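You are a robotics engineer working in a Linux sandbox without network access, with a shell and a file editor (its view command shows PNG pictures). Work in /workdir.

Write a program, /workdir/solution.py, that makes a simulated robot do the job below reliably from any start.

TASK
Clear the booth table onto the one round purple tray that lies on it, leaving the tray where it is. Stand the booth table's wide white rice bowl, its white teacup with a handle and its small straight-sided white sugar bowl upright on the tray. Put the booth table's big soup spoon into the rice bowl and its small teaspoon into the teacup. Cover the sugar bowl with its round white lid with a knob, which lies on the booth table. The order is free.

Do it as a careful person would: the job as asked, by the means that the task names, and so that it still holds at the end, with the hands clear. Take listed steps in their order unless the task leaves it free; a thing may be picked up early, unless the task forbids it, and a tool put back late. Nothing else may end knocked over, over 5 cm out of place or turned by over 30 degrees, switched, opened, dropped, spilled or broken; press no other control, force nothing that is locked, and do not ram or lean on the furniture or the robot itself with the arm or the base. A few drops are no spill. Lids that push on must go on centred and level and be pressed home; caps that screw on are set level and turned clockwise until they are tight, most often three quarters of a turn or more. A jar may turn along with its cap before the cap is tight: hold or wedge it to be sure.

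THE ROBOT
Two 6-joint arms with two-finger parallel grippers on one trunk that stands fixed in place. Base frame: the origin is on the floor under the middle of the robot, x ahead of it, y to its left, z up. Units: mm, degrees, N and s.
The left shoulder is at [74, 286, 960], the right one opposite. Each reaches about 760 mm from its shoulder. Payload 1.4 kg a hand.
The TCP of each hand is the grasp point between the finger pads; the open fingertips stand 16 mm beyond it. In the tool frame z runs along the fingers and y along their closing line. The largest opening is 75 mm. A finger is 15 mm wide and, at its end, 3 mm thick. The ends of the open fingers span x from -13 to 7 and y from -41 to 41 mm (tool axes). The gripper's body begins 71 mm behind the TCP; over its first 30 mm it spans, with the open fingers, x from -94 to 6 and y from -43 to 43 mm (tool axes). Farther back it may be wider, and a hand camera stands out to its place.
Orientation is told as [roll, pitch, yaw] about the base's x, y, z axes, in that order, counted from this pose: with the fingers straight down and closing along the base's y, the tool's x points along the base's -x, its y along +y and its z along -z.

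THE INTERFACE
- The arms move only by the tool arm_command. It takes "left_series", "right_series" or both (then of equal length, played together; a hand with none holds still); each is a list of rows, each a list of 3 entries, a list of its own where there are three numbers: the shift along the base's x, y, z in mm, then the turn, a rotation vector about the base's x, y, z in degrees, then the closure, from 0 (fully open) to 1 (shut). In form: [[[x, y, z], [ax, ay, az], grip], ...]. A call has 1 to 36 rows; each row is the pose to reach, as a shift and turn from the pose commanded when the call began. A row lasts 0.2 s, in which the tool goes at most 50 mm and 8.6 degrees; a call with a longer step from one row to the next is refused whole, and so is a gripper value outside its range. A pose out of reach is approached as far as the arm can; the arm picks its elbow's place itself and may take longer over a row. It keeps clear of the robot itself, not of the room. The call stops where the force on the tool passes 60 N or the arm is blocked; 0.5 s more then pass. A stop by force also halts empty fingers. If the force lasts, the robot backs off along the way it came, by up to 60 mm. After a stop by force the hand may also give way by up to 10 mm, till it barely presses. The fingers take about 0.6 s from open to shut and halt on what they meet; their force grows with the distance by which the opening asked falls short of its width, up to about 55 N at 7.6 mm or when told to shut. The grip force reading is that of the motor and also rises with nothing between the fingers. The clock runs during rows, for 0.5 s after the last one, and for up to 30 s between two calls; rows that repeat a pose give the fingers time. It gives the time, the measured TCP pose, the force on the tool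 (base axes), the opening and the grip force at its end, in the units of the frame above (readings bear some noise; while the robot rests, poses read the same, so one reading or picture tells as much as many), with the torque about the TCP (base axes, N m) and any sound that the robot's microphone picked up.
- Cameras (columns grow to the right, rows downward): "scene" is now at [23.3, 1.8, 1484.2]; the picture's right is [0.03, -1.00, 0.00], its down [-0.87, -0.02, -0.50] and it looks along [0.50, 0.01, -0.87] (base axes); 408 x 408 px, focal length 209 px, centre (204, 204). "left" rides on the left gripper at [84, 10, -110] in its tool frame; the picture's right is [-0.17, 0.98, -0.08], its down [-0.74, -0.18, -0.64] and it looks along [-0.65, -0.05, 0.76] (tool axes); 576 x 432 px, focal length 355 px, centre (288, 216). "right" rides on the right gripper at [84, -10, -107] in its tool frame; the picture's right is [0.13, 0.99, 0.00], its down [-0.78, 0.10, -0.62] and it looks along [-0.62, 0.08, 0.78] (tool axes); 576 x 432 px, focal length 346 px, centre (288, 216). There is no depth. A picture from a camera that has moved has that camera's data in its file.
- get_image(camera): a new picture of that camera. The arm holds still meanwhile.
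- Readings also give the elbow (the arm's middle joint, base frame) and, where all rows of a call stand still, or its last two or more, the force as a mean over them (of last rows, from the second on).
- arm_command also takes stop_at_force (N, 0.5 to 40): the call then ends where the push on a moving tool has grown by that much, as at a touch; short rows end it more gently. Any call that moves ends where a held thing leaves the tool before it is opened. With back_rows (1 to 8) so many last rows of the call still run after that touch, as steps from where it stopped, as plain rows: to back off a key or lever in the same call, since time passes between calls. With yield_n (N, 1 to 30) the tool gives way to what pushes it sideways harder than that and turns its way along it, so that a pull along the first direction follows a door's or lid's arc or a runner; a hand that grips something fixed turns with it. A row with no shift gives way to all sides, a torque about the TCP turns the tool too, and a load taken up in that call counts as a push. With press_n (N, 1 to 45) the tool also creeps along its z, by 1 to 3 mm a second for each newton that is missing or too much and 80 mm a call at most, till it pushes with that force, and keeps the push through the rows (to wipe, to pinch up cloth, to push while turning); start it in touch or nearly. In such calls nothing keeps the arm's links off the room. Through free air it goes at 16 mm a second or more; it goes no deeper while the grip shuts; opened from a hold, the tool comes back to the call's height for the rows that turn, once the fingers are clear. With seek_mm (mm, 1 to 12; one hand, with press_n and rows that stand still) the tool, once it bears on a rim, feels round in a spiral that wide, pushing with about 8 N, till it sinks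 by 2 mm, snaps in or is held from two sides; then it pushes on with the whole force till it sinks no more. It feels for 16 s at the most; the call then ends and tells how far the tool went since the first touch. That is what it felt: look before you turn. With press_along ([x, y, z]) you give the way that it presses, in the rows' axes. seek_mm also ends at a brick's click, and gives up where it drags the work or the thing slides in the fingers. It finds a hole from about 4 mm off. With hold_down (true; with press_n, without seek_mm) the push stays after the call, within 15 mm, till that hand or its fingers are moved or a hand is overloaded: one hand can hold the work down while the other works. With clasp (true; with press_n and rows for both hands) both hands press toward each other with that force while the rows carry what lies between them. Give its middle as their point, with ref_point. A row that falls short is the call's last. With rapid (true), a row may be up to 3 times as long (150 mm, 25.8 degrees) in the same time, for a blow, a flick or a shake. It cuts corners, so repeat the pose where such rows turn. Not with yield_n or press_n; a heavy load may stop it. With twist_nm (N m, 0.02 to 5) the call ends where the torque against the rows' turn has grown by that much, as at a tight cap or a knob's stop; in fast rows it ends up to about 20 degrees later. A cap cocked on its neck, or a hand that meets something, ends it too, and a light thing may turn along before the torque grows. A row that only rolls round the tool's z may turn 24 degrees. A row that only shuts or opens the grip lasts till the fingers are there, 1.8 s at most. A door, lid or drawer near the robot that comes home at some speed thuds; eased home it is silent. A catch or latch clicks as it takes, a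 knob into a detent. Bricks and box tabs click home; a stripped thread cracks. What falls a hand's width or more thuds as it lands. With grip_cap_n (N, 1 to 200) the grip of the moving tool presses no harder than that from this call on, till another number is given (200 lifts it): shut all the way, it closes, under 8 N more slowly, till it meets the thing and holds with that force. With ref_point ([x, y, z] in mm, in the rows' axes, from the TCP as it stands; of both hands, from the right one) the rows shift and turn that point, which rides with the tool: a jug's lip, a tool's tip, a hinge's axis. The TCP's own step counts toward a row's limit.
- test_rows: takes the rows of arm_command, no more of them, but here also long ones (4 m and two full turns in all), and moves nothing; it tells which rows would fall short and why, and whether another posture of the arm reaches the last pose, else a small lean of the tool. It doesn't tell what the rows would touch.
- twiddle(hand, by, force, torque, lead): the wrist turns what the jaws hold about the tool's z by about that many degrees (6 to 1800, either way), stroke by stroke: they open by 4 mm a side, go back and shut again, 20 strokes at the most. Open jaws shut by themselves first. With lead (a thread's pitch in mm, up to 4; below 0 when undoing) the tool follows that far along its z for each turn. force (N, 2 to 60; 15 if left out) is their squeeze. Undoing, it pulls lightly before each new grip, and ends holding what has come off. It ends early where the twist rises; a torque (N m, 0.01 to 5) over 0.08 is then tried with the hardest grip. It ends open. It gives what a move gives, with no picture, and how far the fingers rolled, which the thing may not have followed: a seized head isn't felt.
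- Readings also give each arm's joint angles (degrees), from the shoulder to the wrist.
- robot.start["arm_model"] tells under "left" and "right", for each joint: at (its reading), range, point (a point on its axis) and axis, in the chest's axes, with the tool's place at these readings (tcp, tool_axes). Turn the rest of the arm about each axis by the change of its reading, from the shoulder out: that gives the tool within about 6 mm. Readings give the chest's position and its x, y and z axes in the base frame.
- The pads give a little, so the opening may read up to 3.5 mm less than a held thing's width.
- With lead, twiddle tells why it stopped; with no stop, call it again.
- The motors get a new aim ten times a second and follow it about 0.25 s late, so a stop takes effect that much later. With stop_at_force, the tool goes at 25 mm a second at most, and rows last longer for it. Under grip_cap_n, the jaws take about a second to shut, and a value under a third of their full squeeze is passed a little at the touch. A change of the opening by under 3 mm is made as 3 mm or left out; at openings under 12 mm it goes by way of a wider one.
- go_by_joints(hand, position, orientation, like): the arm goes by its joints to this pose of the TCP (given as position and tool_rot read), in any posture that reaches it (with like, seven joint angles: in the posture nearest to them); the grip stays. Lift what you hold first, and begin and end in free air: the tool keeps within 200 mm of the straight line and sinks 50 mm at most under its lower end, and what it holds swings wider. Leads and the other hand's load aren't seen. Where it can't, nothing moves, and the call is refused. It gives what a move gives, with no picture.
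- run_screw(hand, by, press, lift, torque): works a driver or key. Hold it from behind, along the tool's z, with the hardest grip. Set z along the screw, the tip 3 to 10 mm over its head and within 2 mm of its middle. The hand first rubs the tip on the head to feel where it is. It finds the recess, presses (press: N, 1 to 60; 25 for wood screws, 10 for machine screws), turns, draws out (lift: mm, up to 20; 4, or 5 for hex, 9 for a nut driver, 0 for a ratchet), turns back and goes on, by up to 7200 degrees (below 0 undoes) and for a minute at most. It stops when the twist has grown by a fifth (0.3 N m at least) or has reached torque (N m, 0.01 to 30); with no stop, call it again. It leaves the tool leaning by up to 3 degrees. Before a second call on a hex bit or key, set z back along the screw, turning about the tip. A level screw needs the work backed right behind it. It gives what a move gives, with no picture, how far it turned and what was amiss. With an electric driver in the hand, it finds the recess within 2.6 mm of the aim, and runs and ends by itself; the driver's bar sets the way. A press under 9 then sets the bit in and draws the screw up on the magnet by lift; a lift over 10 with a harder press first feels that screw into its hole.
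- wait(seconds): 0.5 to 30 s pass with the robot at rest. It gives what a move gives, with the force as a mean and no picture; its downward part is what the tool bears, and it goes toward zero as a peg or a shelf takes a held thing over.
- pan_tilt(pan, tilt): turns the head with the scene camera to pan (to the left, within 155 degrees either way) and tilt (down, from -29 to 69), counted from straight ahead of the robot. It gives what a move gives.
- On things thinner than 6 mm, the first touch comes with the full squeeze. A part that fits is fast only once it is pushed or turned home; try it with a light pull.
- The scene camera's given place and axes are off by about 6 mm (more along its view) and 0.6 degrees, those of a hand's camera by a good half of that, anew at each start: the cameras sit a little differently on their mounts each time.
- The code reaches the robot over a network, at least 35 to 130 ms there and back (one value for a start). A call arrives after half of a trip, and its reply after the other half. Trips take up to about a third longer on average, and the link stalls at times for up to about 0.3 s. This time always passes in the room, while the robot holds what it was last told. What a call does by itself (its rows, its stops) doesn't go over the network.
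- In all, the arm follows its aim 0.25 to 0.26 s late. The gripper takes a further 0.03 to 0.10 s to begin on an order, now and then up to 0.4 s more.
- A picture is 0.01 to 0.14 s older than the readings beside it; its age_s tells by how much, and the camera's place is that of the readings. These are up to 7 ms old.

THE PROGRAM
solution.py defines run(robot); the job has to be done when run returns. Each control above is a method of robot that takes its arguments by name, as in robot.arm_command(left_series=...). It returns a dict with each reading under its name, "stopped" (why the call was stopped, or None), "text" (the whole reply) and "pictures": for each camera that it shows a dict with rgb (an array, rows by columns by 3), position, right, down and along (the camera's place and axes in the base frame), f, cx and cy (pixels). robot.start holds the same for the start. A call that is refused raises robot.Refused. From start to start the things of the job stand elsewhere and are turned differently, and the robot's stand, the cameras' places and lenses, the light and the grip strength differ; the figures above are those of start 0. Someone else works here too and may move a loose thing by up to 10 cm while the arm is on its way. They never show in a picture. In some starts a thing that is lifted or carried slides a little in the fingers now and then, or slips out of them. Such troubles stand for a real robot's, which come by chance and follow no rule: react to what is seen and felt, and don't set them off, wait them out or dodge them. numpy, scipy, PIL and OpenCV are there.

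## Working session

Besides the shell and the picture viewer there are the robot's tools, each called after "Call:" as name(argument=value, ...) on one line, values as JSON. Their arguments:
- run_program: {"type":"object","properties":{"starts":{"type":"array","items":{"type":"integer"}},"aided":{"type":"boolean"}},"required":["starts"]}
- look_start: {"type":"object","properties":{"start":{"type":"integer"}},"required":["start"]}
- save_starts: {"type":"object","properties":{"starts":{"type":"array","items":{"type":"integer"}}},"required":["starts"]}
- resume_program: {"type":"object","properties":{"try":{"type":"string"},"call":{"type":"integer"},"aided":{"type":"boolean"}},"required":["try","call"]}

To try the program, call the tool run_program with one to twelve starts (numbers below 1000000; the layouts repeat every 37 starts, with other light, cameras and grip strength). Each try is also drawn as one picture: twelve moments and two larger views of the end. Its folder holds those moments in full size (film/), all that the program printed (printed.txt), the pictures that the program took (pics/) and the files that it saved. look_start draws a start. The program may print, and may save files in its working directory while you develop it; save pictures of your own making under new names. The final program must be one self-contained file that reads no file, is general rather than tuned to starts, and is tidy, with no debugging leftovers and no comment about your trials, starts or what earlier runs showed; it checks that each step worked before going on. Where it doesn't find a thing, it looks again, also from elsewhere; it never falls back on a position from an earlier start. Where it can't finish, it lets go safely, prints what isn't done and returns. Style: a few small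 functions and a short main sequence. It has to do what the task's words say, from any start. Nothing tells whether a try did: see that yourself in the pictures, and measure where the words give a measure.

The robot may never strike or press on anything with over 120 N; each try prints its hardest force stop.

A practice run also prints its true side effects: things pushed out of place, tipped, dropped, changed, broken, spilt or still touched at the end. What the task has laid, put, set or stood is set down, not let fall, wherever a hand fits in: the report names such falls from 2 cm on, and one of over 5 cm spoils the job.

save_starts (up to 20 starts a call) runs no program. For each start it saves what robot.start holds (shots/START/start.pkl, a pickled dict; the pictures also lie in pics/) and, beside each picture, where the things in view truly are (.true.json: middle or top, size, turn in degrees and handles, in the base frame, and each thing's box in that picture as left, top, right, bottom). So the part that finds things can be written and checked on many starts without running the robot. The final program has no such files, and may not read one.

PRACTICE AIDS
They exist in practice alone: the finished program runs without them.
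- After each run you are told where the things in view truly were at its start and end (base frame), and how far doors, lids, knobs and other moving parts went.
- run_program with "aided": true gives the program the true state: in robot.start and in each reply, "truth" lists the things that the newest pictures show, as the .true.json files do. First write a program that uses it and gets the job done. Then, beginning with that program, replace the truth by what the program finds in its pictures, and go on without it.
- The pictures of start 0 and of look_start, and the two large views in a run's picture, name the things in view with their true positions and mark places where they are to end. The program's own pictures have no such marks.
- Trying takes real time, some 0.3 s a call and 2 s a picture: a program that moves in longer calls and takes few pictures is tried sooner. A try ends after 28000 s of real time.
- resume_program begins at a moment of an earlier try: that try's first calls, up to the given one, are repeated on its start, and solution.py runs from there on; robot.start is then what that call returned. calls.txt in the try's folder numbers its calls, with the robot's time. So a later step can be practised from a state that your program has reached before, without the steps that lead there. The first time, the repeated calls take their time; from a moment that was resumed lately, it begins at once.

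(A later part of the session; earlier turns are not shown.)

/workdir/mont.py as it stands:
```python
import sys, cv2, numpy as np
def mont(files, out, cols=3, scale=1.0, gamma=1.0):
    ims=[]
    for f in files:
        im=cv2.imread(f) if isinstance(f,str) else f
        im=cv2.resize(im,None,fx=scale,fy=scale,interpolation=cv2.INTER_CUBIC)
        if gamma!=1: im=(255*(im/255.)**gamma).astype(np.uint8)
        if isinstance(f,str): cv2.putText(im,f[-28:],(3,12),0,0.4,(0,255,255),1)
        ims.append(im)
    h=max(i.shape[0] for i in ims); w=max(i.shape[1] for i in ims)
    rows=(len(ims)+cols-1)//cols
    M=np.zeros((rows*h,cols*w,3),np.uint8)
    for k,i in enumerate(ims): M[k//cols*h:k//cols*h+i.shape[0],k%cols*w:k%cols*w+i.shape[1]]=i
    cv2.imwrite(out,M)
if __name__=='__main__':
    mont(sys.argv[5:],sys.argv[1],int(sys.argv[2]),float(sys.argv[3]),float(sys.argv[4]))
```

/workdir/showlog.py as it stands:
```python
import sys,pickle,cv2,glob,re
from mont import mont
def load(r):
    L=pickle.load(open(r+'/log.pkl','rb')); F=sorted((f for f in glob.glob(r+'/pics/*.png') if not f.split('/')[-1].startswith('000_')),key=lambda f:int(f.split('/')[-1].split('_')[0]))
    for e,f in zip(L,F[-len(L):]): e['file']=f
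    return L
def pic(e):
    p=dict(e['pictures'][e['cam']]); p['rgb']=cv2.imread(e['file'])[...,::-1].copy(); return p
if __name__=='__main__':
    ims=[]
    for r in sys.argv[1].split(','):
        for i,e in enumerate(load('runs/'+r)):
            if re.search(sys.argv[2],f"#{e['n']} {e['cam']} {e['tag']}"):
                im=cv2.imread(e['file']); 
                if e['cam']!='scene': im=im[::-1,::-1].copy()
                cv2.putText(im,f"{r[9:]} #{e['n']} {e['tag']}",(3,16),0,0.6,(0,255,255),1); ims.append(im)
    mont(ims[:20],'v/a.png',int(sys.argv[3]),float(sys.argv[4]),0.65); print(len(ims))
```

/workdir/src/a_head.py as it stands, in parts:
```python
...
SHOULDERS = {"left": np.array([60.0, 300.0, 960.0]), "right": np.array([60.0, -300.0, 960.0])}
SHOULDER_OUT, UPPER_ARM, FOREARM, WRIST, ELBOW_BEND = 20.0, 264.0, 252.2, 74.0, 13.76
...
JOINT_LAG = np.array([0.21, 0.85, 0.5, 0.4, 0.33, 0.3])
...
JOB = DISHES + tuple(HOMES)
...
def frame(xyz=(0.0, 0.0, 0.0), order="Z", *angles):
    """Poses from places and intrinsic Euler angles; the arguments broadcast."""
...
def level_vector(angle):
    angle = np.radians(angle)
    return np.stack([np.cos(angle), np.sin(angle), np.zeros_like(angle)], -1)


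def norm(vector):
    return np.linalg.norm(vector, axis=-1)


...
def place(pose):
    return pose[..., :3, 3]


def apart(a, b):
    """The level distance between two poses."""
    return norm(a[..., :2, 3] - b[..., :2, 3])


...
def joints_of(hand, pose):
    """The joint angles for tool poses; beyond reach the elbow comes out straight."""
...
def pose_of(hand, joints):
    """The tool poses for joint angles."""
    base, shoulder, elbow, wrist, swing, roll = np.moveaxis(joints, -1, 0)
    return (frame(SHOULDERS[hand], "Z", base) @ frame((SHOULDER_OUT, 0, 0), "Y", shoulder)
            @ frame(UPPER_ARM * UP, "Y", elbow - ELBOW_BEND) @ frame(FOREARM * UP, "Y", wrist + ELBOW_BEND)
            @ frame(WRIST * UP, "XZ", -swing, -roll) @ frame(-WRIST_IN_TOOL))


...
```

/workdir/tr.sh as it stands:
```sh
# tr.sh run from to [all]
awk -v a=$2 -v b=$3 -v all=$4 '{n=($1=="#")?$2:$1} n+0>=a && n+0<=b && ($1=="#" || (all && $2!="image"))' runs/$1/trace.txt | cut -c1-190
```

```bash
cd /workdir && bash tr.sh 018_start47 16 34 1; echo; bash tr.sh 018_start3 110 136; echo; bash tr.sh 018_start9 100 126;
```

```text
16 48.0 r 3 [0. 0. 0.] [338.4, 93.4, 819.3] [-11.1, -27.3, 155.3] F [-1.7, -2.4, 0.8] w 6.8 51.9 
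#   16 gripped 6.8 sugar bowl 0.00 [316.4  62.  794.7] yaw 0 tilt [-0.3 -0.1] ([321.0, 53.0, 786.0], 61.0, 1, [753.0, 819.0])
17 50.2 r 8 [ 3.5  4.6 46.5] [337.8, 90.4, 843.4] [-10.1, -27.6, 154.4] F [-0.9, -1.3, -5.0] w 6.8 51.9 
18 57.1 r 31 [ 256.8 -201.1    8.7] [590.7, -104.8, 862.5] [-11.2, -25.7, 21.1] F [-6.2, -3.1, -2.1] w 6.8 52.1 
#   19 held sugar bowl 0.54 [582.1 -66.1 836. ] yaw -134 tilt [-2.1 -1.5] ([583.0, -72.0, 828.0], -73.0, 4, [792.0, 865.0])
20 59.9 r 5 [  1.3  -3.5 -14.4] [593.2, -108.2, 848.2] [-8.4, -23.2, 18.9] F [-13.1, -5.5, -2.9] w 6.8 51.6 
21 61.5 r 5 [-0.7 -0.3 19.8] [589.7, -109.5, 853.3] [-8.5, -22.9, 19.1] F [2.5, 1.1, -2.9] w 6.8 52.2 
22 62.7 r 3 [-0.7  1.1  3.7] [590.6, -108.6, 860.6] [-8.5, -23.5, 19.0] F [-1.0, -1.1, -3.6] w 6.8 52.0 
23 64.2 r 3 [-1.2 -0.3 -2.2] [587.9, -109.5, 856.3] [-8.5, -22.9, 19.1] F [15.0, 6.6, -2.4] w 6.8 52.3 
24 65.6 r 4 [  4.8   1.7 -14.6] [594.3, -105.9, 856.7] [-8.5, -24.5, 19.1] F [3.2, 1.0, 1.6] w 6.8 51.8 
#   24 down sugar bowl 0.00 [586.3 -67.6 833.4] yaw -135 tilt [1.3 3.7] ([586.0, -74.0, 824.0], -74.0, 4, [788.0, 860.0])
25 66.8 r 3 [-5.8 -2.2 -4. ] [589.1, -108.5, 849.1] [-8.8, -22.8, 19.2] F [-12.6, -5.6, -3.3] w 6.8 51.5 
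26 68.2 r 3 [0. 0. 0.] [592.4, -107.8, 853.1] [-8.7, -23.7, 19.1] F [-3.3, -1.5, -1.3] w 22.8 0.0 
27 70.5 r 8 [-12.4  -3.7  48.8] [582.9, -111.5, 896.5] [-8.7, -24.1, 19.2] F [7.4, 2.5, 1.0] w 22.8 0.0 
28 74.5 r 17 [-331.8 -506.3  175.1] [249.9, -620.6, 1076.7] [-0.2, -29.7, -59.2] F [3.9, -4.5, 3.7] w 22.8 0.1 
# 30    head error [-12.9   4.   17. ]
#   30 survey sugar bowl 0.76 [582.8 -75.8 794.6] yaw 0 tilt [0. 0.] ([576.0, -81.0, 789.0], -74.0, 0, [757.0, 822.0])
#   30 survey teacup 0.64 [452.2 194.7 793.1] yaw 0 tilt [0. 0.] ([450.0, 171.0, 784.0], -91.0, 0, [753.0, 815.0])
#   30 survey rice bowl 0.67 [ 446.2 -178.8  792.1] yaw 0 tilt [0. 0.] ([446.0, -183.0, 783.0], -113.0, 0, [753.0, 813.0])
# 30 MOVE rice bowl left 0.1  [ 45. -18. -12.] [ 90. -18. -12.]
31 90.4 l 24 [ 572.7 -633.6 -144.7] [621.0, 60.3, 928.7] [-21.9, 27.4, 79.1] F [0.2, 0.4, -1.0] w 75.2 0.0 
#   32 observe tray 0.48 [717.1 -50.  786.5] yaw 0 tilt [-2.  -2.5] ([709.0, -40.0, 767.0], 50.0, 0, [753.0, 781.0])
33 93.6 l 9 [-211.7 -203.    38.5] [411.2, -144.1, 964.3] [-21.5, 28.0, 49.7] F [1.1, -0.8, -0.3] w 75.2 0.1 
#   34 observe rice bowl 0.76 [ 444.9 -198.8  799.8] yaw 0 tilt [-1.7 -1.5] ([446.0, -183.0, 783.0], -113.0, 0, [753.0, 813.0])

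#   111 gripped 18.5 lid 0.00 [ 639.  -264.   783.4] yaw -0 tilt [-0.4 -0.6] ([633.0, -258.0, 778.0], 63.0, 0, [760.0, 797.0])
#   118 held lid 0.52 [577.  -42.4 907.9] yaw 75 tilt [-1.3  4.8] ([579.0, -45.0, 897.0], 136.0, 4, [876.0, 918.0])
#   118 observe sugar bowl 0.75 [633.5  -6.1 811. ] yaw 75 tilt [ 3.1 -2.4] ([632.0, -15.0, 796.0], -41.0, 0, [764.0, 829.0])
#   121 held lid 0.57 [629.7  -9.6 876.2] yaw 75 tilt [ 3.1 -1.8] ([633.0, -12.0, 863.0], 136.0, 4, [842.0, 884.0])
#   121 observe sugar bowl 0.64 [631.2  -8.9 810.1] yaw 75 tilt [ 2.8 -2.1] ([632.0, -15.0, 796.0], -41.0, 0, [764.0, 829.0])
# 122    lid at [ 0.9  0.5 12.6] true [ 1.5  2.6 14. ] 3 ([632.0, -15.0, 796.0], -41.0, 0, [764.0, 829.0])
# 123    lid at [ 1.4 -1.9  5.2] true [1.9 1.2 7. ] 4 ([632.0, -15.0, 796.0], -41.0, 0, [764.0, 829.0])
# 124    lid at [2.  0.5 5.5] true [2.7 0.7 7. ] 4 ([632.0, -15.0, 796.0], -41.0, 0, [764.0, 829.0])
# 125    lid at [ 5.7 -1.6  3.9] true [7.2 0.5 6. ] 5 ([632.0, -15.0, 796.0], -41.0, 0, [764.0, 829.0])
# 126    lid at [6.  0.5 5.9] true [6.3 1.  7. ] 4 ([632.0, -15.0, 796.0], -41.0, 0, [764.0, 829.0])
# 127    lid at [5.1 2.3 5.8] true [5.  0.6 6. ] 5 ([632.0, -13.0, 796.0], -41.0, 0, [764.0, 829.0])
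# 128    lid at [1.6 1.2 5.6] true [1.  1.7 6. ] 4 ([632.0, -13.0, 796.0], -41.0, 0, [764.0, 829.0])
# 129    lid at [ 0.8 -2.1  5. ] true [ 0.9 -0.5  6. ] 4 ([632.0, -13.0, 796.0], -41.0, 0, [764.0, 829.0])
# 130    lid at [ 3.1 -3.6  4.7] true [ 3.5 -2.   7. ] 4 ([632.0, -13.0, 796.0], -41.0, 0, [764.0, 829.0])
# 131    lid at [ 4.2 -0.7  6.5] true [ 4.3 -2.5  7. ] 5 ([632.0, -13.0, 796.0], -41.0, 0, [764.0, 829.0])
#   135 seated lid 0.67 [633.7  -9.2 858.3] yaw 75 tilt [  2.1 -10.5] ([635.0, -13.0, 845.0], 135.0, 10, [817.0, 872.0])
# 135    lid gape 10.1 score 0.67 [ 3.6 -6.2  4.8] [ 3.  0. 49.]
# 135 Trouble: the lid does not lie in the sugar bowl's rim

#   104 held lid 0.49 [472.  613.9 879.2] yaw 0 tilt [-1.   1.8] ([470.0, 613.0, 876.0], 95.0, 1, [857.0, 895.0])
#   104 observe sugar bowl 0.70 [534.3 612.5 794.4] yaw 0 tilt [0.8 0.1] ([532.0, 610.0, 792.0], 70.0, 0, [759.0, 824.0])
#   108 held lid 0.45 [530.8 609.  860.7] yaw -0 tilt [-0.9  0.6] ([532.0, 611.0, 856.0], 95.0, 2, [837.0, 875.0])
#   108 observe sugar bowl 0.67 [536.3 609.4 795.3] yaw -0 tilt [ 0.9 -0.2] ([532.0, 610.0, 792.0], 70.0, 0, [759.0, 824.0])
# 112    lid at [ 0.5  1.3 15.7] true [ 6. -1. 14.] 2 ([532.0, 610.0, 792.0], 70.0, 0, [759.0, 824.0])
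# 113    lid at [3.8 0.5 7.4] true [9. 1. 7.] 4 ([532.0, 610.0, 792.0], 70.0, 0, [759.0, 824.0])
# 114    lid at [3.9 3.  7.5] true [10.  2.  7.] 4 ([532.0, 610.0, 792.0], 70.0, 0, [759.0, 824.0])
# 115    lid at [7.  1.8 7.4] true [12.  3.  7.] 4 ([532.0, 610.0, 792.0], 70.0, 0, [759.0, 824.0])
# 116    lid at [5.5 4.8 7.5] true [12.  3.  7.] 4 ([532.0, 610.0, 792.0], 70.0, 0, [759.0, 824.0])
# 117    lid at [4.3 5.8 8.3] true [11.  4.  7.] 4 ([532.0, 610.0, 792.0], 70.0, 0, [759.0, 824.0])
# 118    lid at [2.2 3.  8.4] true [8. 2. 7.] 4 ([532.0, 610.0, 792.0], 70.0, 0, [759.0, 824.0])
# 119    lid at [3.  0.5 8.1] true [8. 1. 7.] 4 ([532.0, 610.0, 792.0], 70.0, 0, [759.0, 824.0])
# 120    lid at [ 5.6 -0.7  7.6] true [11. -0.  8.] 4 ([532.0, 610.0, 792.0], 70.0, 0, [759.0, 824.0])
# 121    lid at [4.9 1.4 7.8] true [12. -0.  8.] 4 ([532.0, 610.0, 792.0], 70.0, 0, [759.0, 824.0])
#   125 seated lid 0.64 [538.3 611.5 844.1] yaw -0 tilt [  1.9 -13.5] ([536.0, 611.0, 840.0], 98.0, 15, [812.0, 868.0])
# 125    lid gape 14.1 score 0.64 [6.3 3.2 5.7] [ 4.  0. 48.]
# 125 Trouble: the lid does not lie in the sugar bowl's rim
```

```bash
cd /workdir && cat > t_fric.py <<'E'
from lab import *
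np.set_printoptions(precision=2)
for r in sorted(glob.glob('runs/'+sys.argv[1])):
    E=pickle.load(open(r+'/eases.pkl','rb'))
    for h in SHOULDERS:
        R=[(joints_of(h,p1)-joints_of(h,p0),joints_of(h,a1)-joints_of(h,p1)) for n,hh,l,p0,a0,t,a1,p1 in E if hh==h and not l and norm(place(t)-place(p1))<5]
        if len(R)<8: continue
        d,e=np.array(R).transpose(1,0,2)
        up=np.array([np.median(e[d[:,j]>0.4,j]) for j in range(6)]); dn=np.array([np.median(e[d[:,j]<-0.4,j]) for j in range(6)])
        print(r[5:],h[0],len(R),'half',(up-dn)/2,'mid',(up+dn)/2)
E
python3 t_fric.py '01[78]_*' 2>/dev/null; cat > t_seq.py <<'E'
from lab import *
np.set_printoptions(precision=2,floatmode='fixed',sign=' ')
E=pickle.load(open('runs/'+sys.argv[1]+'/eases.pkl','rb'))
for n,h,l,p0,a0,t,a1,p1 in E:
    if int(sys.argv[2])<=n<=int(sys.argv[3]):
        J=joints_of(h,np.array([p0,a0,t,a1,p1]))
        print(n,l[:5],'want',J[2]-J[0],'moved',J[4]-J[0],'aim-pose',J[3]-J[4],'err',np.round(place(p1)-place(t),1))
E
python3 t_seq.py 018_start47 10 28;  python3 t_seq.py 018_start9 100 122
```

```text
017_start0 l 20 half [ 0.28  0.78  0.1  -0.2   0.5   0.31] mid [-0.01 -0.15  0.06 -0.38 -0.01 -0.09]
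017_start2 l 10 half [0.14 1.08 0.42 0.33 0.24 0.22] mid [-0.13 -0.09 -0.13  0.06  0.09  0.21]
017_start2 r 13 half [0.2  0.93 0.11 0.11 0.41 0.19] mid [-0.06 -0.28  0.14  0.03  0.1   0.1 ]
017_start3 l 9 half [  nan  0.81  0.06 -0.01   nan   nan] mid [  nan -0.16 -0.05 -0.14   nan   nan]
017_start3 r 10 half [ nan 0.7  0.69 0.32  nan 0.1 ] mid [  nan -0.13 -0.2   0.01   nan  0.1 ]
017_start9 l 34 half [0.25 0.67 0.33 0.31 0.22 0.38] mid [-0.06 -0.04 -0.21  0.11 -0.04 -0.08]
018_start3 l 47 half [ 0.17  0.77  0.27 -0.08  0.26  0.29] mid [ 0.43  0.16 -0.01 -0.65  0.13 -0.79]
018_start3 r 23 half [0.24 0.8  0.43 0.43 0.31 0.27] mid [-0.02 -0.2   0.07 -0.13  0.19  0.04]
018_start38 l 14 half [ nan 0.68 0.19 0.43  nan 0.13] mid [  nan -0.16  0.01  0.05   nan -0.13]
018_start38 r 27 half [0.21 0.87 0.24 0.26 0.34 0.29] mid [-0.08 -0.06 -0.3   0.17  0.05  0.07]
018_start47 l 39 half [0.11 0.69 0.23 0.35 0.4  0.3 ] mid [ 0.18  0.49 -0.05 -0.45  0.06  0.04]
018_start47 r 9 half [ nan 0.75 0.33 0.07  nan 0.19] mid [  nan  0.05 -0.12 -0.21   nan -0.17]
018_start9 l 31 half [0.24 0.75 0.42 0.45 0.17 0.28] mid [ 0.02 -0.23 -0.23  0.31 -0.04  0.01]
13  want [  5.44  -0.90  11.47 -13.18   0.19  -6.06] moved [  5.31  -1.03  11.25 -12.60   0.34  -5.84] aim-pose [ 0.35 -0.80  0.52 -0.70  0.18 -0.52] err [-0.00 -1.10  2.00]
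15  want [ 0.47  1.83  4.24 -6.49 -0.17 -0.60] moved [ 0.43  1.51  4.87 -6.56 -0.24 -0.42] aim-pose [ 0.25  1.05 -0.28 -0.06 -0.26 -0.48] err [-1.10 -2.10 -0.40]
17 sugar want [-0.06 -1.78 -3.60  5.24  0.27 -0.09] moved [-0.19 -1.55 -3.01  5.35  0.04 -0.29] aim-pose [ 0.15 -1.17 -1.29  0.57  0.56 -0.10] err [-1.30 -4.30 -4.90]
20 sugar want [ -1.20   5.61 -10.31   5.42   2.42  -0.81] moved [-1.22  6.16 -9.59  5.97  2.52 -0.94] aim-pose [-0.19  0.43 -1.82  0.32  0.23 -0.17] err [-5.50 -2.00 -9.70]
21 sugar want [ 0.02 -0.55 -0.71 -0.55 -0.10  0.13] moved [ 0.03 -1.44  1.62  0.10 -0.02  0.15] aim-pose [-0.04 -1.54 -0.87 -0.44 -0.30  0.10] err [-9.00 -3.30 -4.60]
22 sugar want [-0.02  0.89 -2.33 -0.65 -0.08 -0.02] moved [ 0.07 -0.37 -0.81  0.61 -0.10 -0.14] aim-pose [ 0.04 -1.01 -1.19 -0.06 -0.32 -0.05] err [-8.10 -2.40  2.70]
23 sugar want [-0.08  1.26 -1.52 -1.26  0.01  0.13] moved [ 0.01 -0.52  1.87 -0.77  0.07  0.07] aim-pose [ 0.07 -1.45 -0.70 -0.69 -0.42 -0.01] err [-10.80  -3.30  -1.60]
24 sugar want [-0.09  0.99  1.80 -4.90 -0.06  0.05] moved [ 0.12  0.40 -0.52 -1.46 -0.14 -0.08] aim-pose [-0.05  0.54 -1.50 -0.26 -0.40 -0.00] err [-4.40  0.30 14.80]
25 sugar want [ 0.00  0.03 -0.17  0.14  0.00  0.00] moved [ 0.01  0.50  0.41  0.79 -0.17  0.04] aim-pose [-0.06  0.16 -1.61  0.15 -0.16 -0.04] err [-5.20 -2.60 -8.10]
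27  want [  0.00   5.25 -19.47  14.23   0.00   0.00] moved [ 0.03 -4.09 -1.90  5.58  0.01  0.08] aim-pose [ 0.13 -1.09  0.32  0.25 -0.25 -0.27] err [-9.50 -3.70  3.40]
100 lid want [ 0.08 -0.98  0.03  0.41 -0.62 -0.54] moved [ 0.06 -0.83  0.10  1.51 -0.45 -0.60] aim-pose [ 0.17 -1.14 -0.01 -0.40 -0.50 -0.24] err [-2.90 -2.70 -4.30]
101 lid want [ 0.02 -0.15 -0.07 -1.10 -0.17  0.06] moved [ 0.15 -0.03 -1.16  0.03  0.01  0.24] aim-pose [ 0.04 -0.81 -0.41 -0.21 -0.48 -0.18] err [ 0.30  2.50  3.00]
102 lid want [-0.13 -0.13  1.09 -1.12 -0.17 -0.17] moved [-0.31 -0.00  0.45 -0.43 -0.02 -0.23] aim-pose [-0.19 -0.92  0.45 -0.55 -0.35 -0.07] err [ 1.40 -0.20  1.20]
103 lid want [ 0.17 -0.12  0.64 -0.69 -0.16  0.06] moved [ 0.28 -0.03  0.62 -0.32 -0.17  0.08] aim-pose [ 0.02 -0.93  0.12 -0.42 -0.26  0.09] err [-1.40 -0.20 -1.50]
105 lid want [-5.76  9.16 -8.33 -5.85  4.19  4.56] moved [-6.05  9.54 -9.07 -4.54  4.71  4.84] aim-pose [-0.07  0.56 -0.59 -1.02 -0.08  0.13] err [ 0.30 -1.80 -2.50]
106 lid want [ 0.28 -0.38  0.74 -1.31 -0.51 -0.28] moved [ 0.40 -0.07 -0.00 -0.36 -0.43 -0.32] aim-pose [ 0.11 -1.11 -0.04 -0.11 -0.42 -0.27] err [-0.50  1.40 -0.60]
107 lid want [-0.12 -0.31  0.74 -0.95 -0.08  0.04] moved [-0.26 -0.18  0.19 -0.02  0.03  0.09] aim-pose [-0.10 -1.08 -0.09 -0.14 -0.35 -0.09] err [ 0.40 -1.10 -0.10]
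109 lid want [-0.74  0.83  1.67 -4.18  1.14 -0.15] moved [-0.85  0.82  1.43 -3.23  1.35 -0.23] aim-pose [-0.21  0.72 -0.35 -0.16  0.21 -0.14] err [-0.80 -1.40 -1.00]
110 lid want [ 0.12  0.01  0.24 -0.95 -0.21  0.08] moved [ 0.22  0.30 -0.24  0.18 -0.13  0.14] aim-pose [-0.04  0.44 -0.61  0.01 -0.36  0.05] err [-1.70  0.10 -2.60]
111 lid want [-0.10 -0.29  0.48 -1.12 -0.08 -0.06] moved [-0.30 -0.10 -0.78  1.06 -0.07  0.01] aim-pose [-0.08 -1.01 -0.33 -0.59 -0.20 -0.13] err [ 0.70 -2.00  0.70]
112 lid want [ 0.20 -0.19  1.26 -2.18 -0.01 -0.08] moved [ 0.28  0.03 -0.40  0.11 -0.03 -0.01] aim-pose [ 0.14 -0.85 -0.13 -0.61 -0.20 -0.28] err [ 0.50  1.30  2.70]
113 lid want [-0.08  0.87  2.32 -4.04  0.02 -0.07] moved [-0.27  0.95  1.28 -3.46 -0.02  0.09] aim-pose [ 0.11  0.98 -0.20  0.52 -0.09 -0.41] err [ 3.80  0.50  4.40]
114 lid want [ 0.19  0.26  1.22 -1.10  0.04 -0.15] moved [ 0.24  0.18 -0.01 -0.60 -0.23 -0.08] aim-pose [ 0.09  1.12  0.01  0.60  0.30 -0.33] err [ 3.90  3.00  7.50]
115 lid want [-0.33  0.59  0.34 -0.22  0.48  0.13] moved [-0.31  0.34 -0.49 -0.02  0.16  0.43] aim-pose [-0.28  1.30 -0.40  0.91  0.69 -0.03] err [ 3.50  1.80  7.40]
116 lid want [ 0.40  0.37  0.56  0.11 -0.01 -0.61] moved [ 0.37  0.24 -0.76  1.04 -0.26 -0.45] aim-pose [ 0.18  1.19  0.08  0.72  0.61 -0.42] err [ 3.70  1.80  7.50]
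117 lid want [ 0.30 -0.37  2.21 -1.21  0.04 -0.37] moved [ 0.16 -0.26  0.46 -0.48 -0.01 -0.02] aim-pose [ 0.30 -0.76  0.53  0.37  0.42 -0.60] err [ 6.00  2.80  8.30]
118 lid want [ 0.01 -0.73  2.90 -1.31  0.16 -0.24] moved [-0.14 -0.70  1.18 -0.49  0.24  0.07] aim-pose [ 0.29 -0.70  0.51  0.28  0.29 -0.56] err [ 5.70  3.00  8.40]
119 lid want [-0.28 -0.16  1.98 -1.13  0.24  0.01] moved [-0.23 -0.08  0.20 -0.08 -0.07 -0.01] aim-pose [-0.32 -0.75  0.58  0.05  0.68 -0.20] err [ 4.70  3.50  8.10]
120 lid want [-0.32  0.42  0.90 -0.77  0.52  0.22] moved [-0.36  0.19 -0.05 -0.50  0.42  0.33] aim-pose [-0.23  1.27 -0.27  0.83  0.47  0.23] err [ 3.80  2.30  7.60]
121 lid want [ 0.45  0.35  0.69  0.03 -0.23 -0.43] moved [ 0.33  0.17 -0.27  0.09 -0.46 -0.05] aim-pose [ 0.28  1.22 -0.26  1.16 -0.06 -0.63] err [ 4.90  1.40  7.80]
122 lid want [ 0.00 -0.06 -0.03  0.09  0.00  0.00] moved [ 0.08 -0.07 -0.07  0.39 -0.16  0.08] aim-pose [ 0.13  0.08 -0.30  0.35  0.11 -0.38] err [-0.80 -0.30 -0.30]
```

```bash
cd /workdir && for s in 3 9 38 47; do echo == $s; grep -E -A2 "held lid|MOVE lid" runs/018_start$s/trace.txt | grep -E "^#" | cut -c1-140;  grep -E "lid at" runs/018_start$s/trace.txt | awk 'NR%10==1||NR%10==2||NR%10==3' | cut -c1-70; done; cat t_lid.py
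```

```text
== 3
# 101 MOVE lid right 1.8  [-45.   0.  50.] [30.  0. 50.]
#   118 held lid 0.52 [577.  -42.4 907.9] yaw 75 tilt [-1.3  4.8] ([579.0, -45.0, 897.0], 136.0, 4, [876.0, 918.0])
#   118 observe sugar bowl 0.75 [633.5  -6.1 811. ] yaw 75 tilt [ 3.1 -2.4] ([632.0, -15.0, 796.0], -41.0, 0, [764.0, 829.0])
#   121 held lid 0.57 [629.7  -9.6 876.2] yaw 75 tilt [ 3.1 -1.8] ([633.0, -12.0, 863.0], 136.0, 4, [842.0, 884.0])
#   121 observe sugar bowl 0.64 [631.2  -8.9 810.1] yaw 75 tilt [ 2.8 -2.1] ([632.0, -15.0, 796.0], -41.0, 0, [764.0, 829.0])
# 143 MOVE lid left 1.8  [-30.   0.  50.] [-30.   0.  50.]
#   159 held lid 0.60 [577.2  24.  881.8] yaw -0 tilt [0.5 0.9] ([574.0, 20.0, 889.0], 134.0, 3, [868.0, 910.0])
#   159 observe sugar bowl 0.67 [632.7  -6.5 788.2] yaw -0 tilt [-1.2  0.9] ([631.0, -10.0, 796.0], -43.0, 0, [764.0, 829.0])
#   164 held lid 0.58 [634.6  -5.4 854. ] yaw -1 tilt [-0.9  1.5] ([632.0, -7.0, 861.0], 134.0, 3, [841.0, 881.0])
#   164 observe sugar bowl 0.68 [631.6  -8.8 790.6] yaw -0 tilt [-0.5  1.4] ([631.0, -10.0, 796.0], -43.0, 0, [764.0, 829.0])
# 122    lid at [ 0.9  0.5 12.6] true [ 1.5  2.6 14. ] 3 ([632.0, -15.
# 123    lid at [ 1.4 -1.9  5.2] true [1.9 1.2 7. ] 4 ([632.0, -15.0, 
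# 124    lid at [2.  0.5 5.5] true [2.7 0.7 7. ] 4 ([632.0, -15.0, 796
# 168    lid at [ 1.1 -0.6 16.2] true [ 0.5 -0.9 17. ] 1 ([631.0, -10.
# 169    lid at [-0.2  0.2  6.1] true [-1.7 -1.   7. ] 1 ([631.0, -10.
# 170    lid at [-0.4  0.2  5. ] true [-1.7 -1.   6. ] 2 ([631.0, -10.
== 9
# 87 MOVE lid left 4.3  [-0.  0. 55.] [-0.  0. 55.]
#   104 held lid 0.49 [472.  613.9 879.2] yaw 0 tilt [-1.   1.8] ([470.0, 613.0, 876.0], 95.0, 1, [857.0, 895.0])
#   104 observe sugar bowl 0.70 [534.3 612.5 794.4] yaw 0 tilt [0.8 0.1] ([532.0, 610.0, 792.0], 70.0, 0, [759.0, 824.0])
#   108 held lid 0.45 [530.8 609.  860.7] yaw -0 tilt [-0.9  0.6] ([532.0, 611.0, 856.0], 95.0, 2, [837.0, 875.0])
#   108 observe sugar bowl 0.67 [536.3 609.4 795.3] yaw -0 tilt [ 0.9 -0.2] ([532.0, 610.0, 792.0], 70.0, 0, [759.0, 824.0])
# 133 MOVE lid left 0.5  [45.  0. 30.] [45.  0. 30.]
#   146 held lid 0.66 [497.6 577.  910.6] yaw -0 tilt [ 2.4 -3.1] ([495.0, 576.0, 908.0], 99.0, 5, [886.0, 930.0])
#   146 observe sugar bowl 0.65 [538.5 618.9 795.4] yaw -0 tilt [ 2.6 -1. ] ([535.0, 614.0, 792.0], 78.0, 0, [759.0, 824.0])
#   148 held lid 0.67 [536.3 613.5 859.6] yaw 0 tilt [ 2.3 -0.4] ([535.0, 611.0, 857.0], 98.0, 3, [836.0, 877.0])
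#   148 observe sugar bowl 0.64 [537.4 619.3 795.2] yaw -0 tilt [ 2.8 -1. ] ([535.0, 614.0, 792.0], 78.0, 0, [759.0, 824.0])
# 112    lid at [ 0.5  1.3 15.7] true [ 6. -1. 14.] 2 ([532.0, 610.0, 
# 113    lid at [3.8 0.5 7.4] true [9. 1. 7.] 4 ([532.0, 610.0, 792.0]
# 114    lid at [3.9 3.  7.5] true [10.  2.  7.] 4 ([532.0, 610.0, 792
# 149    lid at [-0.3 -0.9 13.9] true [-1.4  0.  13. ] 3 ([535.0, 614.
# 150    lid at [ 0.  -0.   3.1] true [-0.7 -0.7  2. ] 3 ([535.0, 614.
# 151    lid at [ 0.4 -0.7  2.5] true [0. 0. 2.] 4 ([535.0, 614.0, 792
== 38
# 126 MOVE lid right 0.6  [15.  0. 30.] [15.  0. 30.]
#   142 held lid 0.69 [ 566.5 -224.3  914.3] yaw 0 tilt [-0.9  0.9] ([572.0, -220.0, 910.0], 37.0, 1, [891.0, 929.0])
#   142 observe sugar bowl 0.69 [ 614.9 -203.5  796.3] yaw -0 tilt [ 0.9 -2.9] ([615.0, -198.0, 791.0], -59.0, 0, [759.0, 824.0])
#   146 held lid 0.70 [ 607.6 -205.7  860.9] yaw 0 tilt [ 0.7 -1.8] ([613.0, -203.0, 856.0], 37.0, 3, [836.0, 877.0])
#   146 observe sugar bowl 0.60 [ 612.7 -199.8  796.7] yaw -0 tilt [ 1.4 -2.9] ([615.0, -198.0, 791.0], -59.0, 0, [759.0, 824.0])
# 150    lid at [-0.5  0.1 12.5] true [-1.2 -0.7 13. ] 4 ([615.0, -198
# 151    lid at [-0.1  0.1  0.3] true [-0.3 -1.   2. ] 3 ([615.0, -198
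# 152    lid at [ 2.6 -0.5  0.8] true [-0.3 -1.   3. ] 4 ([618.0, -198
== 47
# 80 MOVE lid right 0.4  [60.  0. 30.] [30.  0. 30.]
#   97 held lid 0.61 [522.8 -94.2 916.7] yaw -30 tilt [-1.9 -1.7] ([529.0, -99.0, 907.0], 10.0, 2, [887.0, 927.0])
#   97 observe sugar bowl 0.71 [574.4 -70.2 802.1] yaw -30 tilt [ 3.  -2.9] ([576.0, -81.0, 789.0], -74.0, 0, [757.0, 822.0])
#   102 held lid 0.69 [567.8 -77.3 866.2] yaw -30 tilt [ 3.3 -1.7] ([572.0, -79.0, 855.0], 10.0, 2, [835.0, 875.0])
#   102 observe sugar bowl 0.62 [575.3 -75.4 801.5] yaw -30 tilt [ 3.3 -3.2] ([576.0, -81.0, 789.0], -74.0, 0, [757.0, 822.0])
# 106    lid at [-0.5  0.4 12.2] true [-1.  -1.7 13. ] 3 ([576.0, -81.
# 107    lid at [ 1.7 -0.3  4.6] true [ 1.7 -1.   7. ] 3 ([576.0, -81.
# 108    lid at [2.1 0.4 5.4] true [ 2.6 -1.5  7. ] 3 ([576.0, -81.0, 
from lab import *
ims=[]
for r in sorted(sum([glob.glob('runs/'+g) for g in sys.argv[1].split(',')],[])):
    bowl=None
    for e in load(r):
        F={w:(n,P,s) for n,P,s,w in e['found']}
        if 'under' not in F and 'seated' not in F: continue
        v=view_of(e); T=hand_pose(e); tl,tb=e['T']['lid'],e['T']['sugar bowl']; d=np.array(tl['centre'])-tb['centre']
        if 'under' in F:
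            s1,lid=find_tipped(v,'lid',F['held'][1],31*UP,6)
            v.hide(carried(lid,lid_hull()))
            s2,bowl=find(v,'sugar bowl',F['under'][1],9)
            rel=carried(np.linalg.inv(bowl)@lid,18*UP[None])[0]-32.5*UP
            print(r[5:],e['n'],'lid %.2f'%s1,carried(np.linalg.inv(T)@lid,8.5*UP[None])[0],'bowl %.2f'%s2,top_of('sugar bowl',bowl),tilt_between(np.eye(4),bowl)[:2],'rel',frame((0,0,0),'Z',heading(bowl[:3,0]))[:3,:3]@rel,'true',d)
            ims.append(zoom(v,[('lid',lid,(0,0,255)),('sugar bowl',bowl,(0,255,0))],'%s %d'%(r[9:],e['n'])))
        else:
            s1,lid=find_tipped(v,'lid',bowl@frame(58*UP),8.5*UP,15)
            v.hide(carried(lid,lid_hull()))
            s2,b2=fit(v,'sugar bowl',bowl,(2,2,1,0.3,0.3,0))
            for b in (bowl,b2):
                rel=np.linalg.inv(b)@lid; c=carried(rel,8.5*UP[None])[0]
                print(r[5:],e['n'],'SEATED %.2f %.2f'%(s1,s2),c,'tilt %.1f'%tilt(rel),'high %.1f'%(c[2]-66.5+37*np.sin(np.radians(tilt(rel)))),'true',d,tl['tilt'])
            ims.append(zoom(v,[('lid',lid,(0,0,255)),('sugar bowl',b2,(0,255,0))],'%s %d'%(r[9:],e['n'])))
mont([ims[int(k)] for k in sys.argv[2].split(',')],'v/a.png',3)
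```

```bash
cd /workdir && cat > t_load.py <<'E'
from lab import *
np.set_printoptions(precision=2,floatmode='fixed',sign=' ')
def levers(h,P,J):
    out=(place(P)-SHOULDERS[h])@level_vector(J[0])-SHOULDER_OUT
    a=UPPER_ARM*np.sin(np.radians(J[1])); b=FOREARM*np.sin(np.radians(J[1]+J[2]-ELBOW_BEND))
    return np.array([out,out-a,out-a-b])
D={}
for r in sorted(glob.glob('runs/01[2-9]_*')+glob.glob('runs/02*')):
    if not os.path.exists(r+'/eases.pkl'): continue
    E=pickle.load(open(r+'/eases.pkl','rb'))
    for k,(n,h,l,p0,a0,t,a1,p1) in enumerate(E):
        rest=next((e for e in E[k:] if e[2]!=l),None)
        if l and (rest is None or p1[2,3]<rest[3][2,3]+10 and apart(p1,rest[3])<80): continue
        if not l and (p1-t)[2,3]>3: continue
        J=joints_of(h,np.array([p0,a1,p1]))
        if min(J[:,2])<30: continue
        D.setdefault(l,[]).append((J[2]-J[0],J[1]-J[2],np.r_[0,levers(h,p1,J[2]),0,0],r))
for l,R in D.items():
    d,e,L=np.array([x[:3] for x in R]).transpose(1,0,2); print(l or 'empty',len(R))
    for j in range(6):
        m=abs(d[:,j])>0.3; A=np.column_stack([np.sign(d[m,j]),L[m,j]/1000 if j in(1,2,3) else np.ones(m.sum())]); w=np.ones(m.sum())
        if m.sum()<4: continue
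        for _ in range(20): x=np.linalg.lstsq(A*w[:,None],e[m,j]*w,rcond=None)[0]; res=e[m,j]-A@x; w=1/np.sqrt(abs(res)+0.05)
        print('   j',j,m.sum(),'lag %.2f load %.2f'%tuple(x),'res %.2f'%(1.48*np.median(abs(res))),'lever %.0f'%L[m,j].mean())
E
python3 t_load.py
```

```text
empty 269
   j 0 79 lag 0.20 load -0.01 res 0.12 lever 0
   j 1 231 lag 0.81 load -0.24 res 0.30 lever 407
   j 2 218 lag 0.29 load -0.40 res 0.38 lever 243
   j 3 240 lag 0.27 load 0.23 res 0.40 lever 23
   j 4 70 lag 0.33 load 0.08 res 0.21 lever 0
   j 5 101 lag 0.24 load -0.00 res 0.22 lever 0
teacup 17
   j 1 13 lag 0.73 load -1.43 res 0.24 lever 425
   j 2 15 lag 0.24 load -1.69 res 0.33 lever 275
   j 3 15 lag 0.27 load -10.09 res 0.32 lever 42
   j 4 7 lag 0.14 load 0.07 res 0.35 lever 0
   j 5 7 lag 0.10 load -0.03 res 0.24 lever 0
rice bowl 11
   j 1 9 lag 0.71 load -2.55 res 0.29 lever 466
   j 2 10 lag 0.53 load -1.53 res 0.20 lever 297
   j 3 10 lag 0.21 load -23.54 res 0.26 lever 60
   j 4 4 lag -0.78 load 0.31 res 0.06 lever 0
sugar bowl 22
   j 0 5 lag 0.18 load 0.02 res 0.13 lever 0
   j 1 19 lag 0.87 load -1.38 res 0.43 lever 495
   j 2 22 lag 0.07 load -2.64 res 0.51 lever 312
   j 3 22 lag 0.44 load -10.71 res 0.46 lever 71
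   j 4 8 lag 0.28 load -0.15 res 0.34 lever 0
   j 5 7 lag 0.27 load 0.06 res 0.23 lever 0
lid 83
   j 0 14 lag 0.18 load -0.02 res 0.07 lever 0
   j 1 29 lag 0.98 load -0.70 res 0.28 lever 552
   j 2 54 lag 0.30 load -0.34 res 0.44 lever 365
   j 3 52 lag 0.06 load -4.08 res 0.39 lever 118
   j 4 25 lag 0.16 load -0.02 res 0.13 lever 0
   j 5 23 lag 0.20 load -0.01 res 0.11 lever 0
teaspoon 52
   j 0 5 lag 0.10 load -0.08 res 0.03 lever 0
   j 1 33 lag 0.79 load -0.19 res 0.26 lever 459
   j 2 40 lag 0.24 load -0.56 res 0.42 lever 256
   j 3 45 lag 0.35 load 0.25 res 0.50 lever 27
   j 4 14 lag 0.28 load 0.09 res 0.30 lever 0
   j 5 12 lag 0.16 load 0.00 res 0.12 lever 0
soup spoon 54
   j 1 25 lag 0.88 load -0.49 res 0.30 lever 547
   j 2 42 lag 0.23 load 0.34 res 0.70 lever 347
   j 3 43 lag 0.04 load -5.67 res 0.51 lever 108
   j 4 9 lag 0.19 load 0.14 res 0.11 lever 0
   j 5 8 lag 0.38 load -0.14 res 0.31 lever 0
```

```bash
cd /workdir && cat > t_load2.py <<'E'
from lab import *
from scipy.optimize import least_squares
np.set_printoptions(precision=2,floatmode='fixed',sign=' ')
D=[]; names=['']+list(JOB)
for r in sorted(glob.glob('runs/01[2-9]_*')+glob.glob('runs/02*')):
    if not os.path.exists(r+'/eases.pkl'): continue
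    E=pickle.load(open(r+'/eases.pkl','rb'))
    for k,(n,h,l,p0,a0,t,a1,p1) in enumerate(E):
        rest=next((e for e in E[k:] if e[2]!=l),None)
        if l and (rest is None or p1[2,3]<rest[3][2,3]+10 and apart(p1,rest[3])<80): continue
        if not l and ((p1-t)[2,3]>2.5 or norm(place(p1)-place(t))>6): continue
        J=joints_of(h,np.array([p0,a0,a1,p1]))
        if min(J[:,2])<28: continue
        P=place(pose_of(h,J[3]+0.01*np.eye(7,6))); Jac=(P[:6]-P[6])/0.01
        D.append((names.index(l),J,Jac,frame((0,0,0),'Z',J[3,0])[:3,:3],r))
L=np.array([d[0] for d in D]); J=np.array([d[1] for d in D]); Jac=np.array([d[2] for d in D]); R=np.array([d[3] for d in D])
def res(x):
    lag=x[:6]; w=np.r_[0,x[6:12]][L][:,None]; K=np.array([24.4,24.4,24.4*x[12],3.05*x[13],3.05*x[13],3.05*x[13]])
    eq=J[:,2]-(w+x[14]*np.array([1,1,1,x[15],x[15],x[15]]))*Jac[:,:,2]/K
    q=np.clip(J[:,0],eq-lag,eq+lag)
    return np.einsum('nj,njk,nkl->nl',J[:,3]-q,Jac,R)
x=np.r_[JOINT_LAG,3,1.7,2,0.7,0.1,0.3,1,1,0.3,1]
for free in (range(0),[*range(12),14],range(16)):
    free=list(free)
    def f(y): z=x.copy(); z[free]=y; return res(z).ravel()
    if free: x[free]=least_squares(f,x[free],loss='soft_l1',f_scale=0.7).x
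    print(x); e=res(x)
    for k,n in enumerate(names): print('  %-10s %3d'%(n,(L==k).sum()),np.median(e[L==k],0),np.percentile(abs(e[L==k]),68,axis=0),np.percentile(abs(e[L==k]),95,axis=0))
E
python3 t_load2.py
```

```text
[ 0.21  0.85  0.50  0.40  0.33  0.30  3.00  1.70  2.00  0.70  0.10  0.30  1.00  1.00  0.30  1.00]
             243 [ 0.00 -0.08 -0.16] [ 1.31  0.87  1.52] [ 3.02  2.84  3.16]
  rice bowl   10 [ 0.68 -0.27  1.88] [ 1.70  0.57  2.54] [ 4.27  2.52  3.71]
  teacup      17 [-0.07  0.03  1.52] [ 2.16  1.06  2.73] [ 3.49  1.60  3.89]
  sugar bowl  23 [ 0.74 -0.20  0.72] [ 1.64  1.26  2.03] [ 3.84  1.84  5.84]
  lid         84 [ 0.72  0.10  1.07] [ 1.65  0.93  2.66] [ 5.76  1.85  5.28]
  teaspoon    53 [ 0.34  0.10 -0.07] [ 1.20  0.76  1.58] [ 3.43  1.75  6.82]
  soup spoon  55 [ 0.13 -0.22  0.83] [ 1.23  1.06  3.12] [ 2.69  2.65  9.34]
[ 0.21  0.79  0.39  0.34  0.38  0.19  2.85  1.57  1.91  0.52  0.10  0.21  1.00  1.00  0.23  1.00]
             243 [ 0.10 -0.09 -0.30] [ 1.09  0.85  1.51] [ 2.48  2.96  2.68]
  rice bowl   10 [-0.39 -0.41  0.37] [ 1.86  0.78  1.25] [ 3.47  2.32  2.16]
  teacup      17 [-0.63 -0.02  0.21] [ 2.17  0.89  1.42] [ 2.84  1.45  3.71]
  sugar bowl  23 [-0.02 -0.31 -0.45] [ 0.90  1.07  1.53] [ 3.54  1.65  4.06]
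  lid         84 [ 0.08  0.11 -0.13] [ 1.27  0.96  2.34] [ 4.74  1.65  6.30]
  teaspoon    53 [ 0.22  0.16 -0.15] [ 1.02  0.78  1.47] [ 3.85  1.81  6.02]
  soup spoon  55 [-0.44 -0.23  0.35] [ 1.13  1.23  2.91] [ 2.49  2.68  8.11]
[ 0.21  0.80  0.38  0.32  0.39  0.18  2.89  1.58  1.92  0.51  0.13  0.22  1.23  0.91  0.35  0.14]
             243 [ 0.04 -0.07 -0.14] [ 1.03  0.82  1.41] [ 2.45  3.01  2.75]
  rice bowl   10 [-0.60 -0.35  0.47] [ 1.64  0.71  1.23] [ 3.39  2.39  1.90]
  teacup      17 [-0.83 -0.03  0.29] [ 2.09  0.86  1.42] [ 2.75  1.43  3.50]
  sugar bowl  23 [-0.20 -0.33 -0.40] [ 0.98  1.06  1.37] [ 3.68  1.64  4.22]
  lid         84 [-0.09  0.12 -0.06] [ 1.29  0.96  2.25] [ 4.36  1.65  6.02]
  teaspoon    53 [ 0.05  0.19  0.00] [ 1.04  0.75  1.35] [ 4.22  1.83  5.63]
  soup spoon  55 [-0.54 -0.21  0.24] [ 1.29  1.25  3.01] [ 2.32  2.79  8.45]
```

```bash
cd /workdir && bash tr.sh 018_start38 33 44 1 | cut -c1-170; echo;  bash tr.sh 018_start47 122 230 | grep -v survey | cut -c1-150
```

```text
# 33    head error [-0.3 -4.1 26. ]
#   33 survey sugar bowl 0.70 [ 614.2 -194.9  795.8] yaw 0 tilt [0. 0.] ([606.0, -183.0, 791.0], -26.0, 0, [759.0, 824.0])
#   33 survey teacup 0.73 [379.9 -69.6 794.3] yaw 0 tilt [0. 0.] ([370.0, -56.0, 786.0], 161.0, 0, [755.0, 817.0])
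#   33 survey rice bowl 0.58 [482.8   5.8 793.3] yaw 0 tilt [0. 0.] ([481.0, 14.0, 785.0], 119.0, 0, [755.0, 815.0])
# 33 MOVE rice bowl right 0.0  [ 75. -18.   0.] [120. -18.   0.]
34 81.7 r 26 [ 483.9  575.2 -135.5] [616.9, -96.4, 937.1] [-30.4, 16.9, 109.7] F [9.9, 5.9, 1.2] w 74.5 0.0 
#   35 observe tray 0.48 [ 733.8 -126.7  785.4] yaw -0 tilt [ 0.8 -2.8] ([726.0, -125.0, 769.0], 48.0, 0, [755.0, 784.0])
36 84.2 r 6 [-148.8   65.4   38.2] [470.4, -31.9, 974.8] [-20.1, 0.6, 89.7] F [8.1, 7.3, 3.5] w 74.5 0.1 
#   37 observe rice bowl 0.72 [492.4  15.4 795.2] yaw -0 tilt [ 2.4 -3.1] ([481.0, 14.0, 785.0], 119.0, 0, [755.0, 815.0])
38 86.3 r 5 [-57.6  26.  -75.9] [411.8, -6.5, 906.1] [-17.7, 0.1, 75.1] F [5.5, 6.8, 3.1] w 35.6 0.1 
#   39 observe rice bowl 0.72 [486.1  11.6 796.2] yaw -0 tilt [ 2.5 -2.2] ([481.0, 14.0, 785.0], 119.0, 0, [755.0, 815.0])
40 88.6 r 6 [ 18.7  29.8 -61.3] [428.0, 23.2, 849.4] [-17.8, -0.2, 75.2] F [-2.6, -4.7, -0.3] w 35.6 0.2 
#   41 observe rice bowl 0.64 [481.1  12.7 795. ] yaw -0 tilt [ 2.2 -1.9] ([481.0, 14.0, 785.0], 119.0, 0, [755.0, 815.0])
42 90.8 r 6 [ -8.3  -2.8 -35.1] [423.0, 22.9, 820.3] [-18.4, 0.0, 75.0] F [1.3, 1.4, 2.6] w 35.4 0.0 
43 92.2 r 3 [0. 0. 0.] [422.5, 22.7, 820.1] [-18.4, 0.2, 75.0] F [-0.5, -0.9, 2.0] w 0.0 42.2 
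#   43 gripped 0.0 rice bowl 0.00 [480.   11.3 796.5] yaw 0 tilt [-0.3 -0.3] ([500.0, 9.0, 793.0], 119.0, 19, [736.0, 849.0])
# 43 Trouble: the fingers missed the rice bowl
44 93.3 r 3 [0.3 0.4 7.2] [422.2, 22.4, 820.4] [-18.4, 0.3, 75.0] F [-2.3, -4.5, 0.5] w 0.0 42.0 

# 122    head error [-14.7   3.   20.6]
#   124 observe teaspoon 0.48 [180.5 213.9 768.8] yaw -5 tilt [-0.  -0.7] ([192.0, 201.0, 760.0], -6.0, 0, [753.0, 767.0])
# 124 MOVE teaspoon left 6.9 RELAY [ -5.3   0.  -40. ] [-90.   0. -40.]
#   127 observe teaspoon 0.43 [189.1 199.  763.8] yaw -10 tilt [0.1 0.5] ([192.0, 201.0, 760.0], -6.0, 0, [753.0, 767.0])
#   129 observe teaspoon 0.42 [184.2 194.7 756.4] yaw -6 tilt [-0. -0.] ([192.0, 201.0, 760.0], -6.0, 0, [753.0, 767.0])
# 136    touch [0.  0.  0.4]
#   138 gripped 0.0 teaspoon 0.00 [183.7 195.8 767.7] yaw -10 tilt [-0.2 -0.3] ([192.0, 201.0, 760.0], -6.0, 0, [753.0, 767.0])
# 138 Trouble: the fingers missed the teaspoon
# 142 Trouble: the left arm stopped: it fell short
# 148    head error [-14.7   3.   20.6]
#   150 observe teaspoon 0.47 [191.4 193.1 756.9] yaw -5 tilt [-0.  -0.3] ([192.0, 201.0, 760.0], -6.0, 0, [753.0, 767.0])
# 150 MOVE teaspoon left inf  [ -5.2   0.  -50. ] [  53.8  -32.2 -118.7]
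# 150 Trouble: no hand can move the teaspoon
# 156    head error [-14.7   3.   20.6]
#   158 observe teaspoon 0.50 [182.8 186.1 758.1] yaw -7 tilt [-0.  -0.1] ([192.0, 201.0, 760.0], -6.0, 0, [753.0, 767.0])
# 158 MOVE teaspoon left 13.3 RELAY [-26.6 -15.  -28. ] [-90.  -0. -28.]
#   160 observe teaspoon 0.49 [186.6 193.5 759.5] yaw -8 tilt [0.  0.2] ([192.0, 201.0, 760.0], -6.0, 0, [753.0, 767.0])
#   162 observe teaspoon 0.37 [210.9 191.1 748.9] yaw -5 tilt [-0.  -0.9] ([192.0, 201.0, 760.0], -6.0, 0, [753.0, 767.0])
# 169    touch [-0.1  0.4  1.2]
#   171 gripped 0.0 teaspoon 0.00 [210.3 199.3 765.4] yaw -28 tilt [-13.4   6.9] ([206.0, 215.0, 760.0], -121.0, 13, [749.0, 771.0])
# 171 Trouble: the fingers missed the teaspoon
# 177    head error [-14.7   3.   20.6]
#   179 observe teaspoon 0.45 [204.7 201.2 768.4] yaw -122 tilt [ 0.5 -0.4] ([206.0, 215.0, 760.0], -121.0, 13, [749.0, 771.0])
# 179 MOVE teaspoon left 4.5 RELAY [ 58.   0. -28.] [ -0.   0. -28.]
#   181 observe teaspoon 0.48 [216.9 216.  769.5] yaw -120 tilt [ 0.2 -0.1] ([206.0, 215.0, 760.0], -121.0, 13, [749.0, 771.0])
#   183 observe teaspoon 0.48 [206.  215.4 757. ] yaw -119 tilt [ 0.1 -0.1] ([206.0, 215.0, 760.0], -121.0, 13, [749.0, 771.0])
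# 193    touch [ 0.5  0.5 -9.1]
#   195 gripped 0.0 teaspoon 0.00 [202.3 212.8 766.2] yaw -120 tilt [ 0.1 -0.5] ([211.0, 209.0, 760.0], -116.0, 9, [750.0, 770.0])
# 195 Trouble: the fingers missed the teaspoon
# 201    head error [-14.7   3.   20.6]
#   203 observe teaspoon 0.45 [204.9 191.7 761.9] yaw -117 tilt [ 0.1 -0.1] ([212.0, 208.0, 760.0], -116.0, 13, [749.0, 771.0])
# 203 MOVE teaspoon right 5.8  [83.2 15.  20. ] [60.  0. 72.]
#   206 observe teaspoon 0.36 [208.6 219.5 781. ] yaw -109 tilt [ 0.6 -0.3] ([212.0, 208.0, 760.0], -116.0, 13, [749.0, 771.0])
# 206 Trouble: the teaspoon is not where it should be
# 212    head error [-14.7   3.   20.6]
#   214 observe teaspoon 0.41 [200.9 225.4 764.7] yaw -115 tilt [-0.  0.] ([212.0, 208.0, 760.0], -116.0, 13, [749.0, 771.0])
# 214 MOVE teaspoon left 6.3 RELAY [ 65.3   0.  -28. ] [ -0.   0. -28.]
#   217 observe teaspoon 0.51 [217.2 205.4 760.3] yaw -116 tilt [ 0.5 -0.2] ([212.0, 208.0, 760.0], -116.0, 13, [749.0, 771.0])
#   219 observe teaspoon 0.56 [212.4 211.2 750.7] yaw -114 tilt [-0.2  0.1] ([212.0, 208.0, 760.0], -116.0, 13, [749.0, 771.0])
# 226    touch [-0.  -0.   0.3]
#   228 gripped 0.0 teaspoon 0.00 [210.9 210.  766.6] yaw -116 tilt [-0.  -0.3] ([212.0, 208.0, 760.0], -116.0, 13, [749.0, 771.0])
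# 228 Trouble: the fingers missed the teaspoon
```

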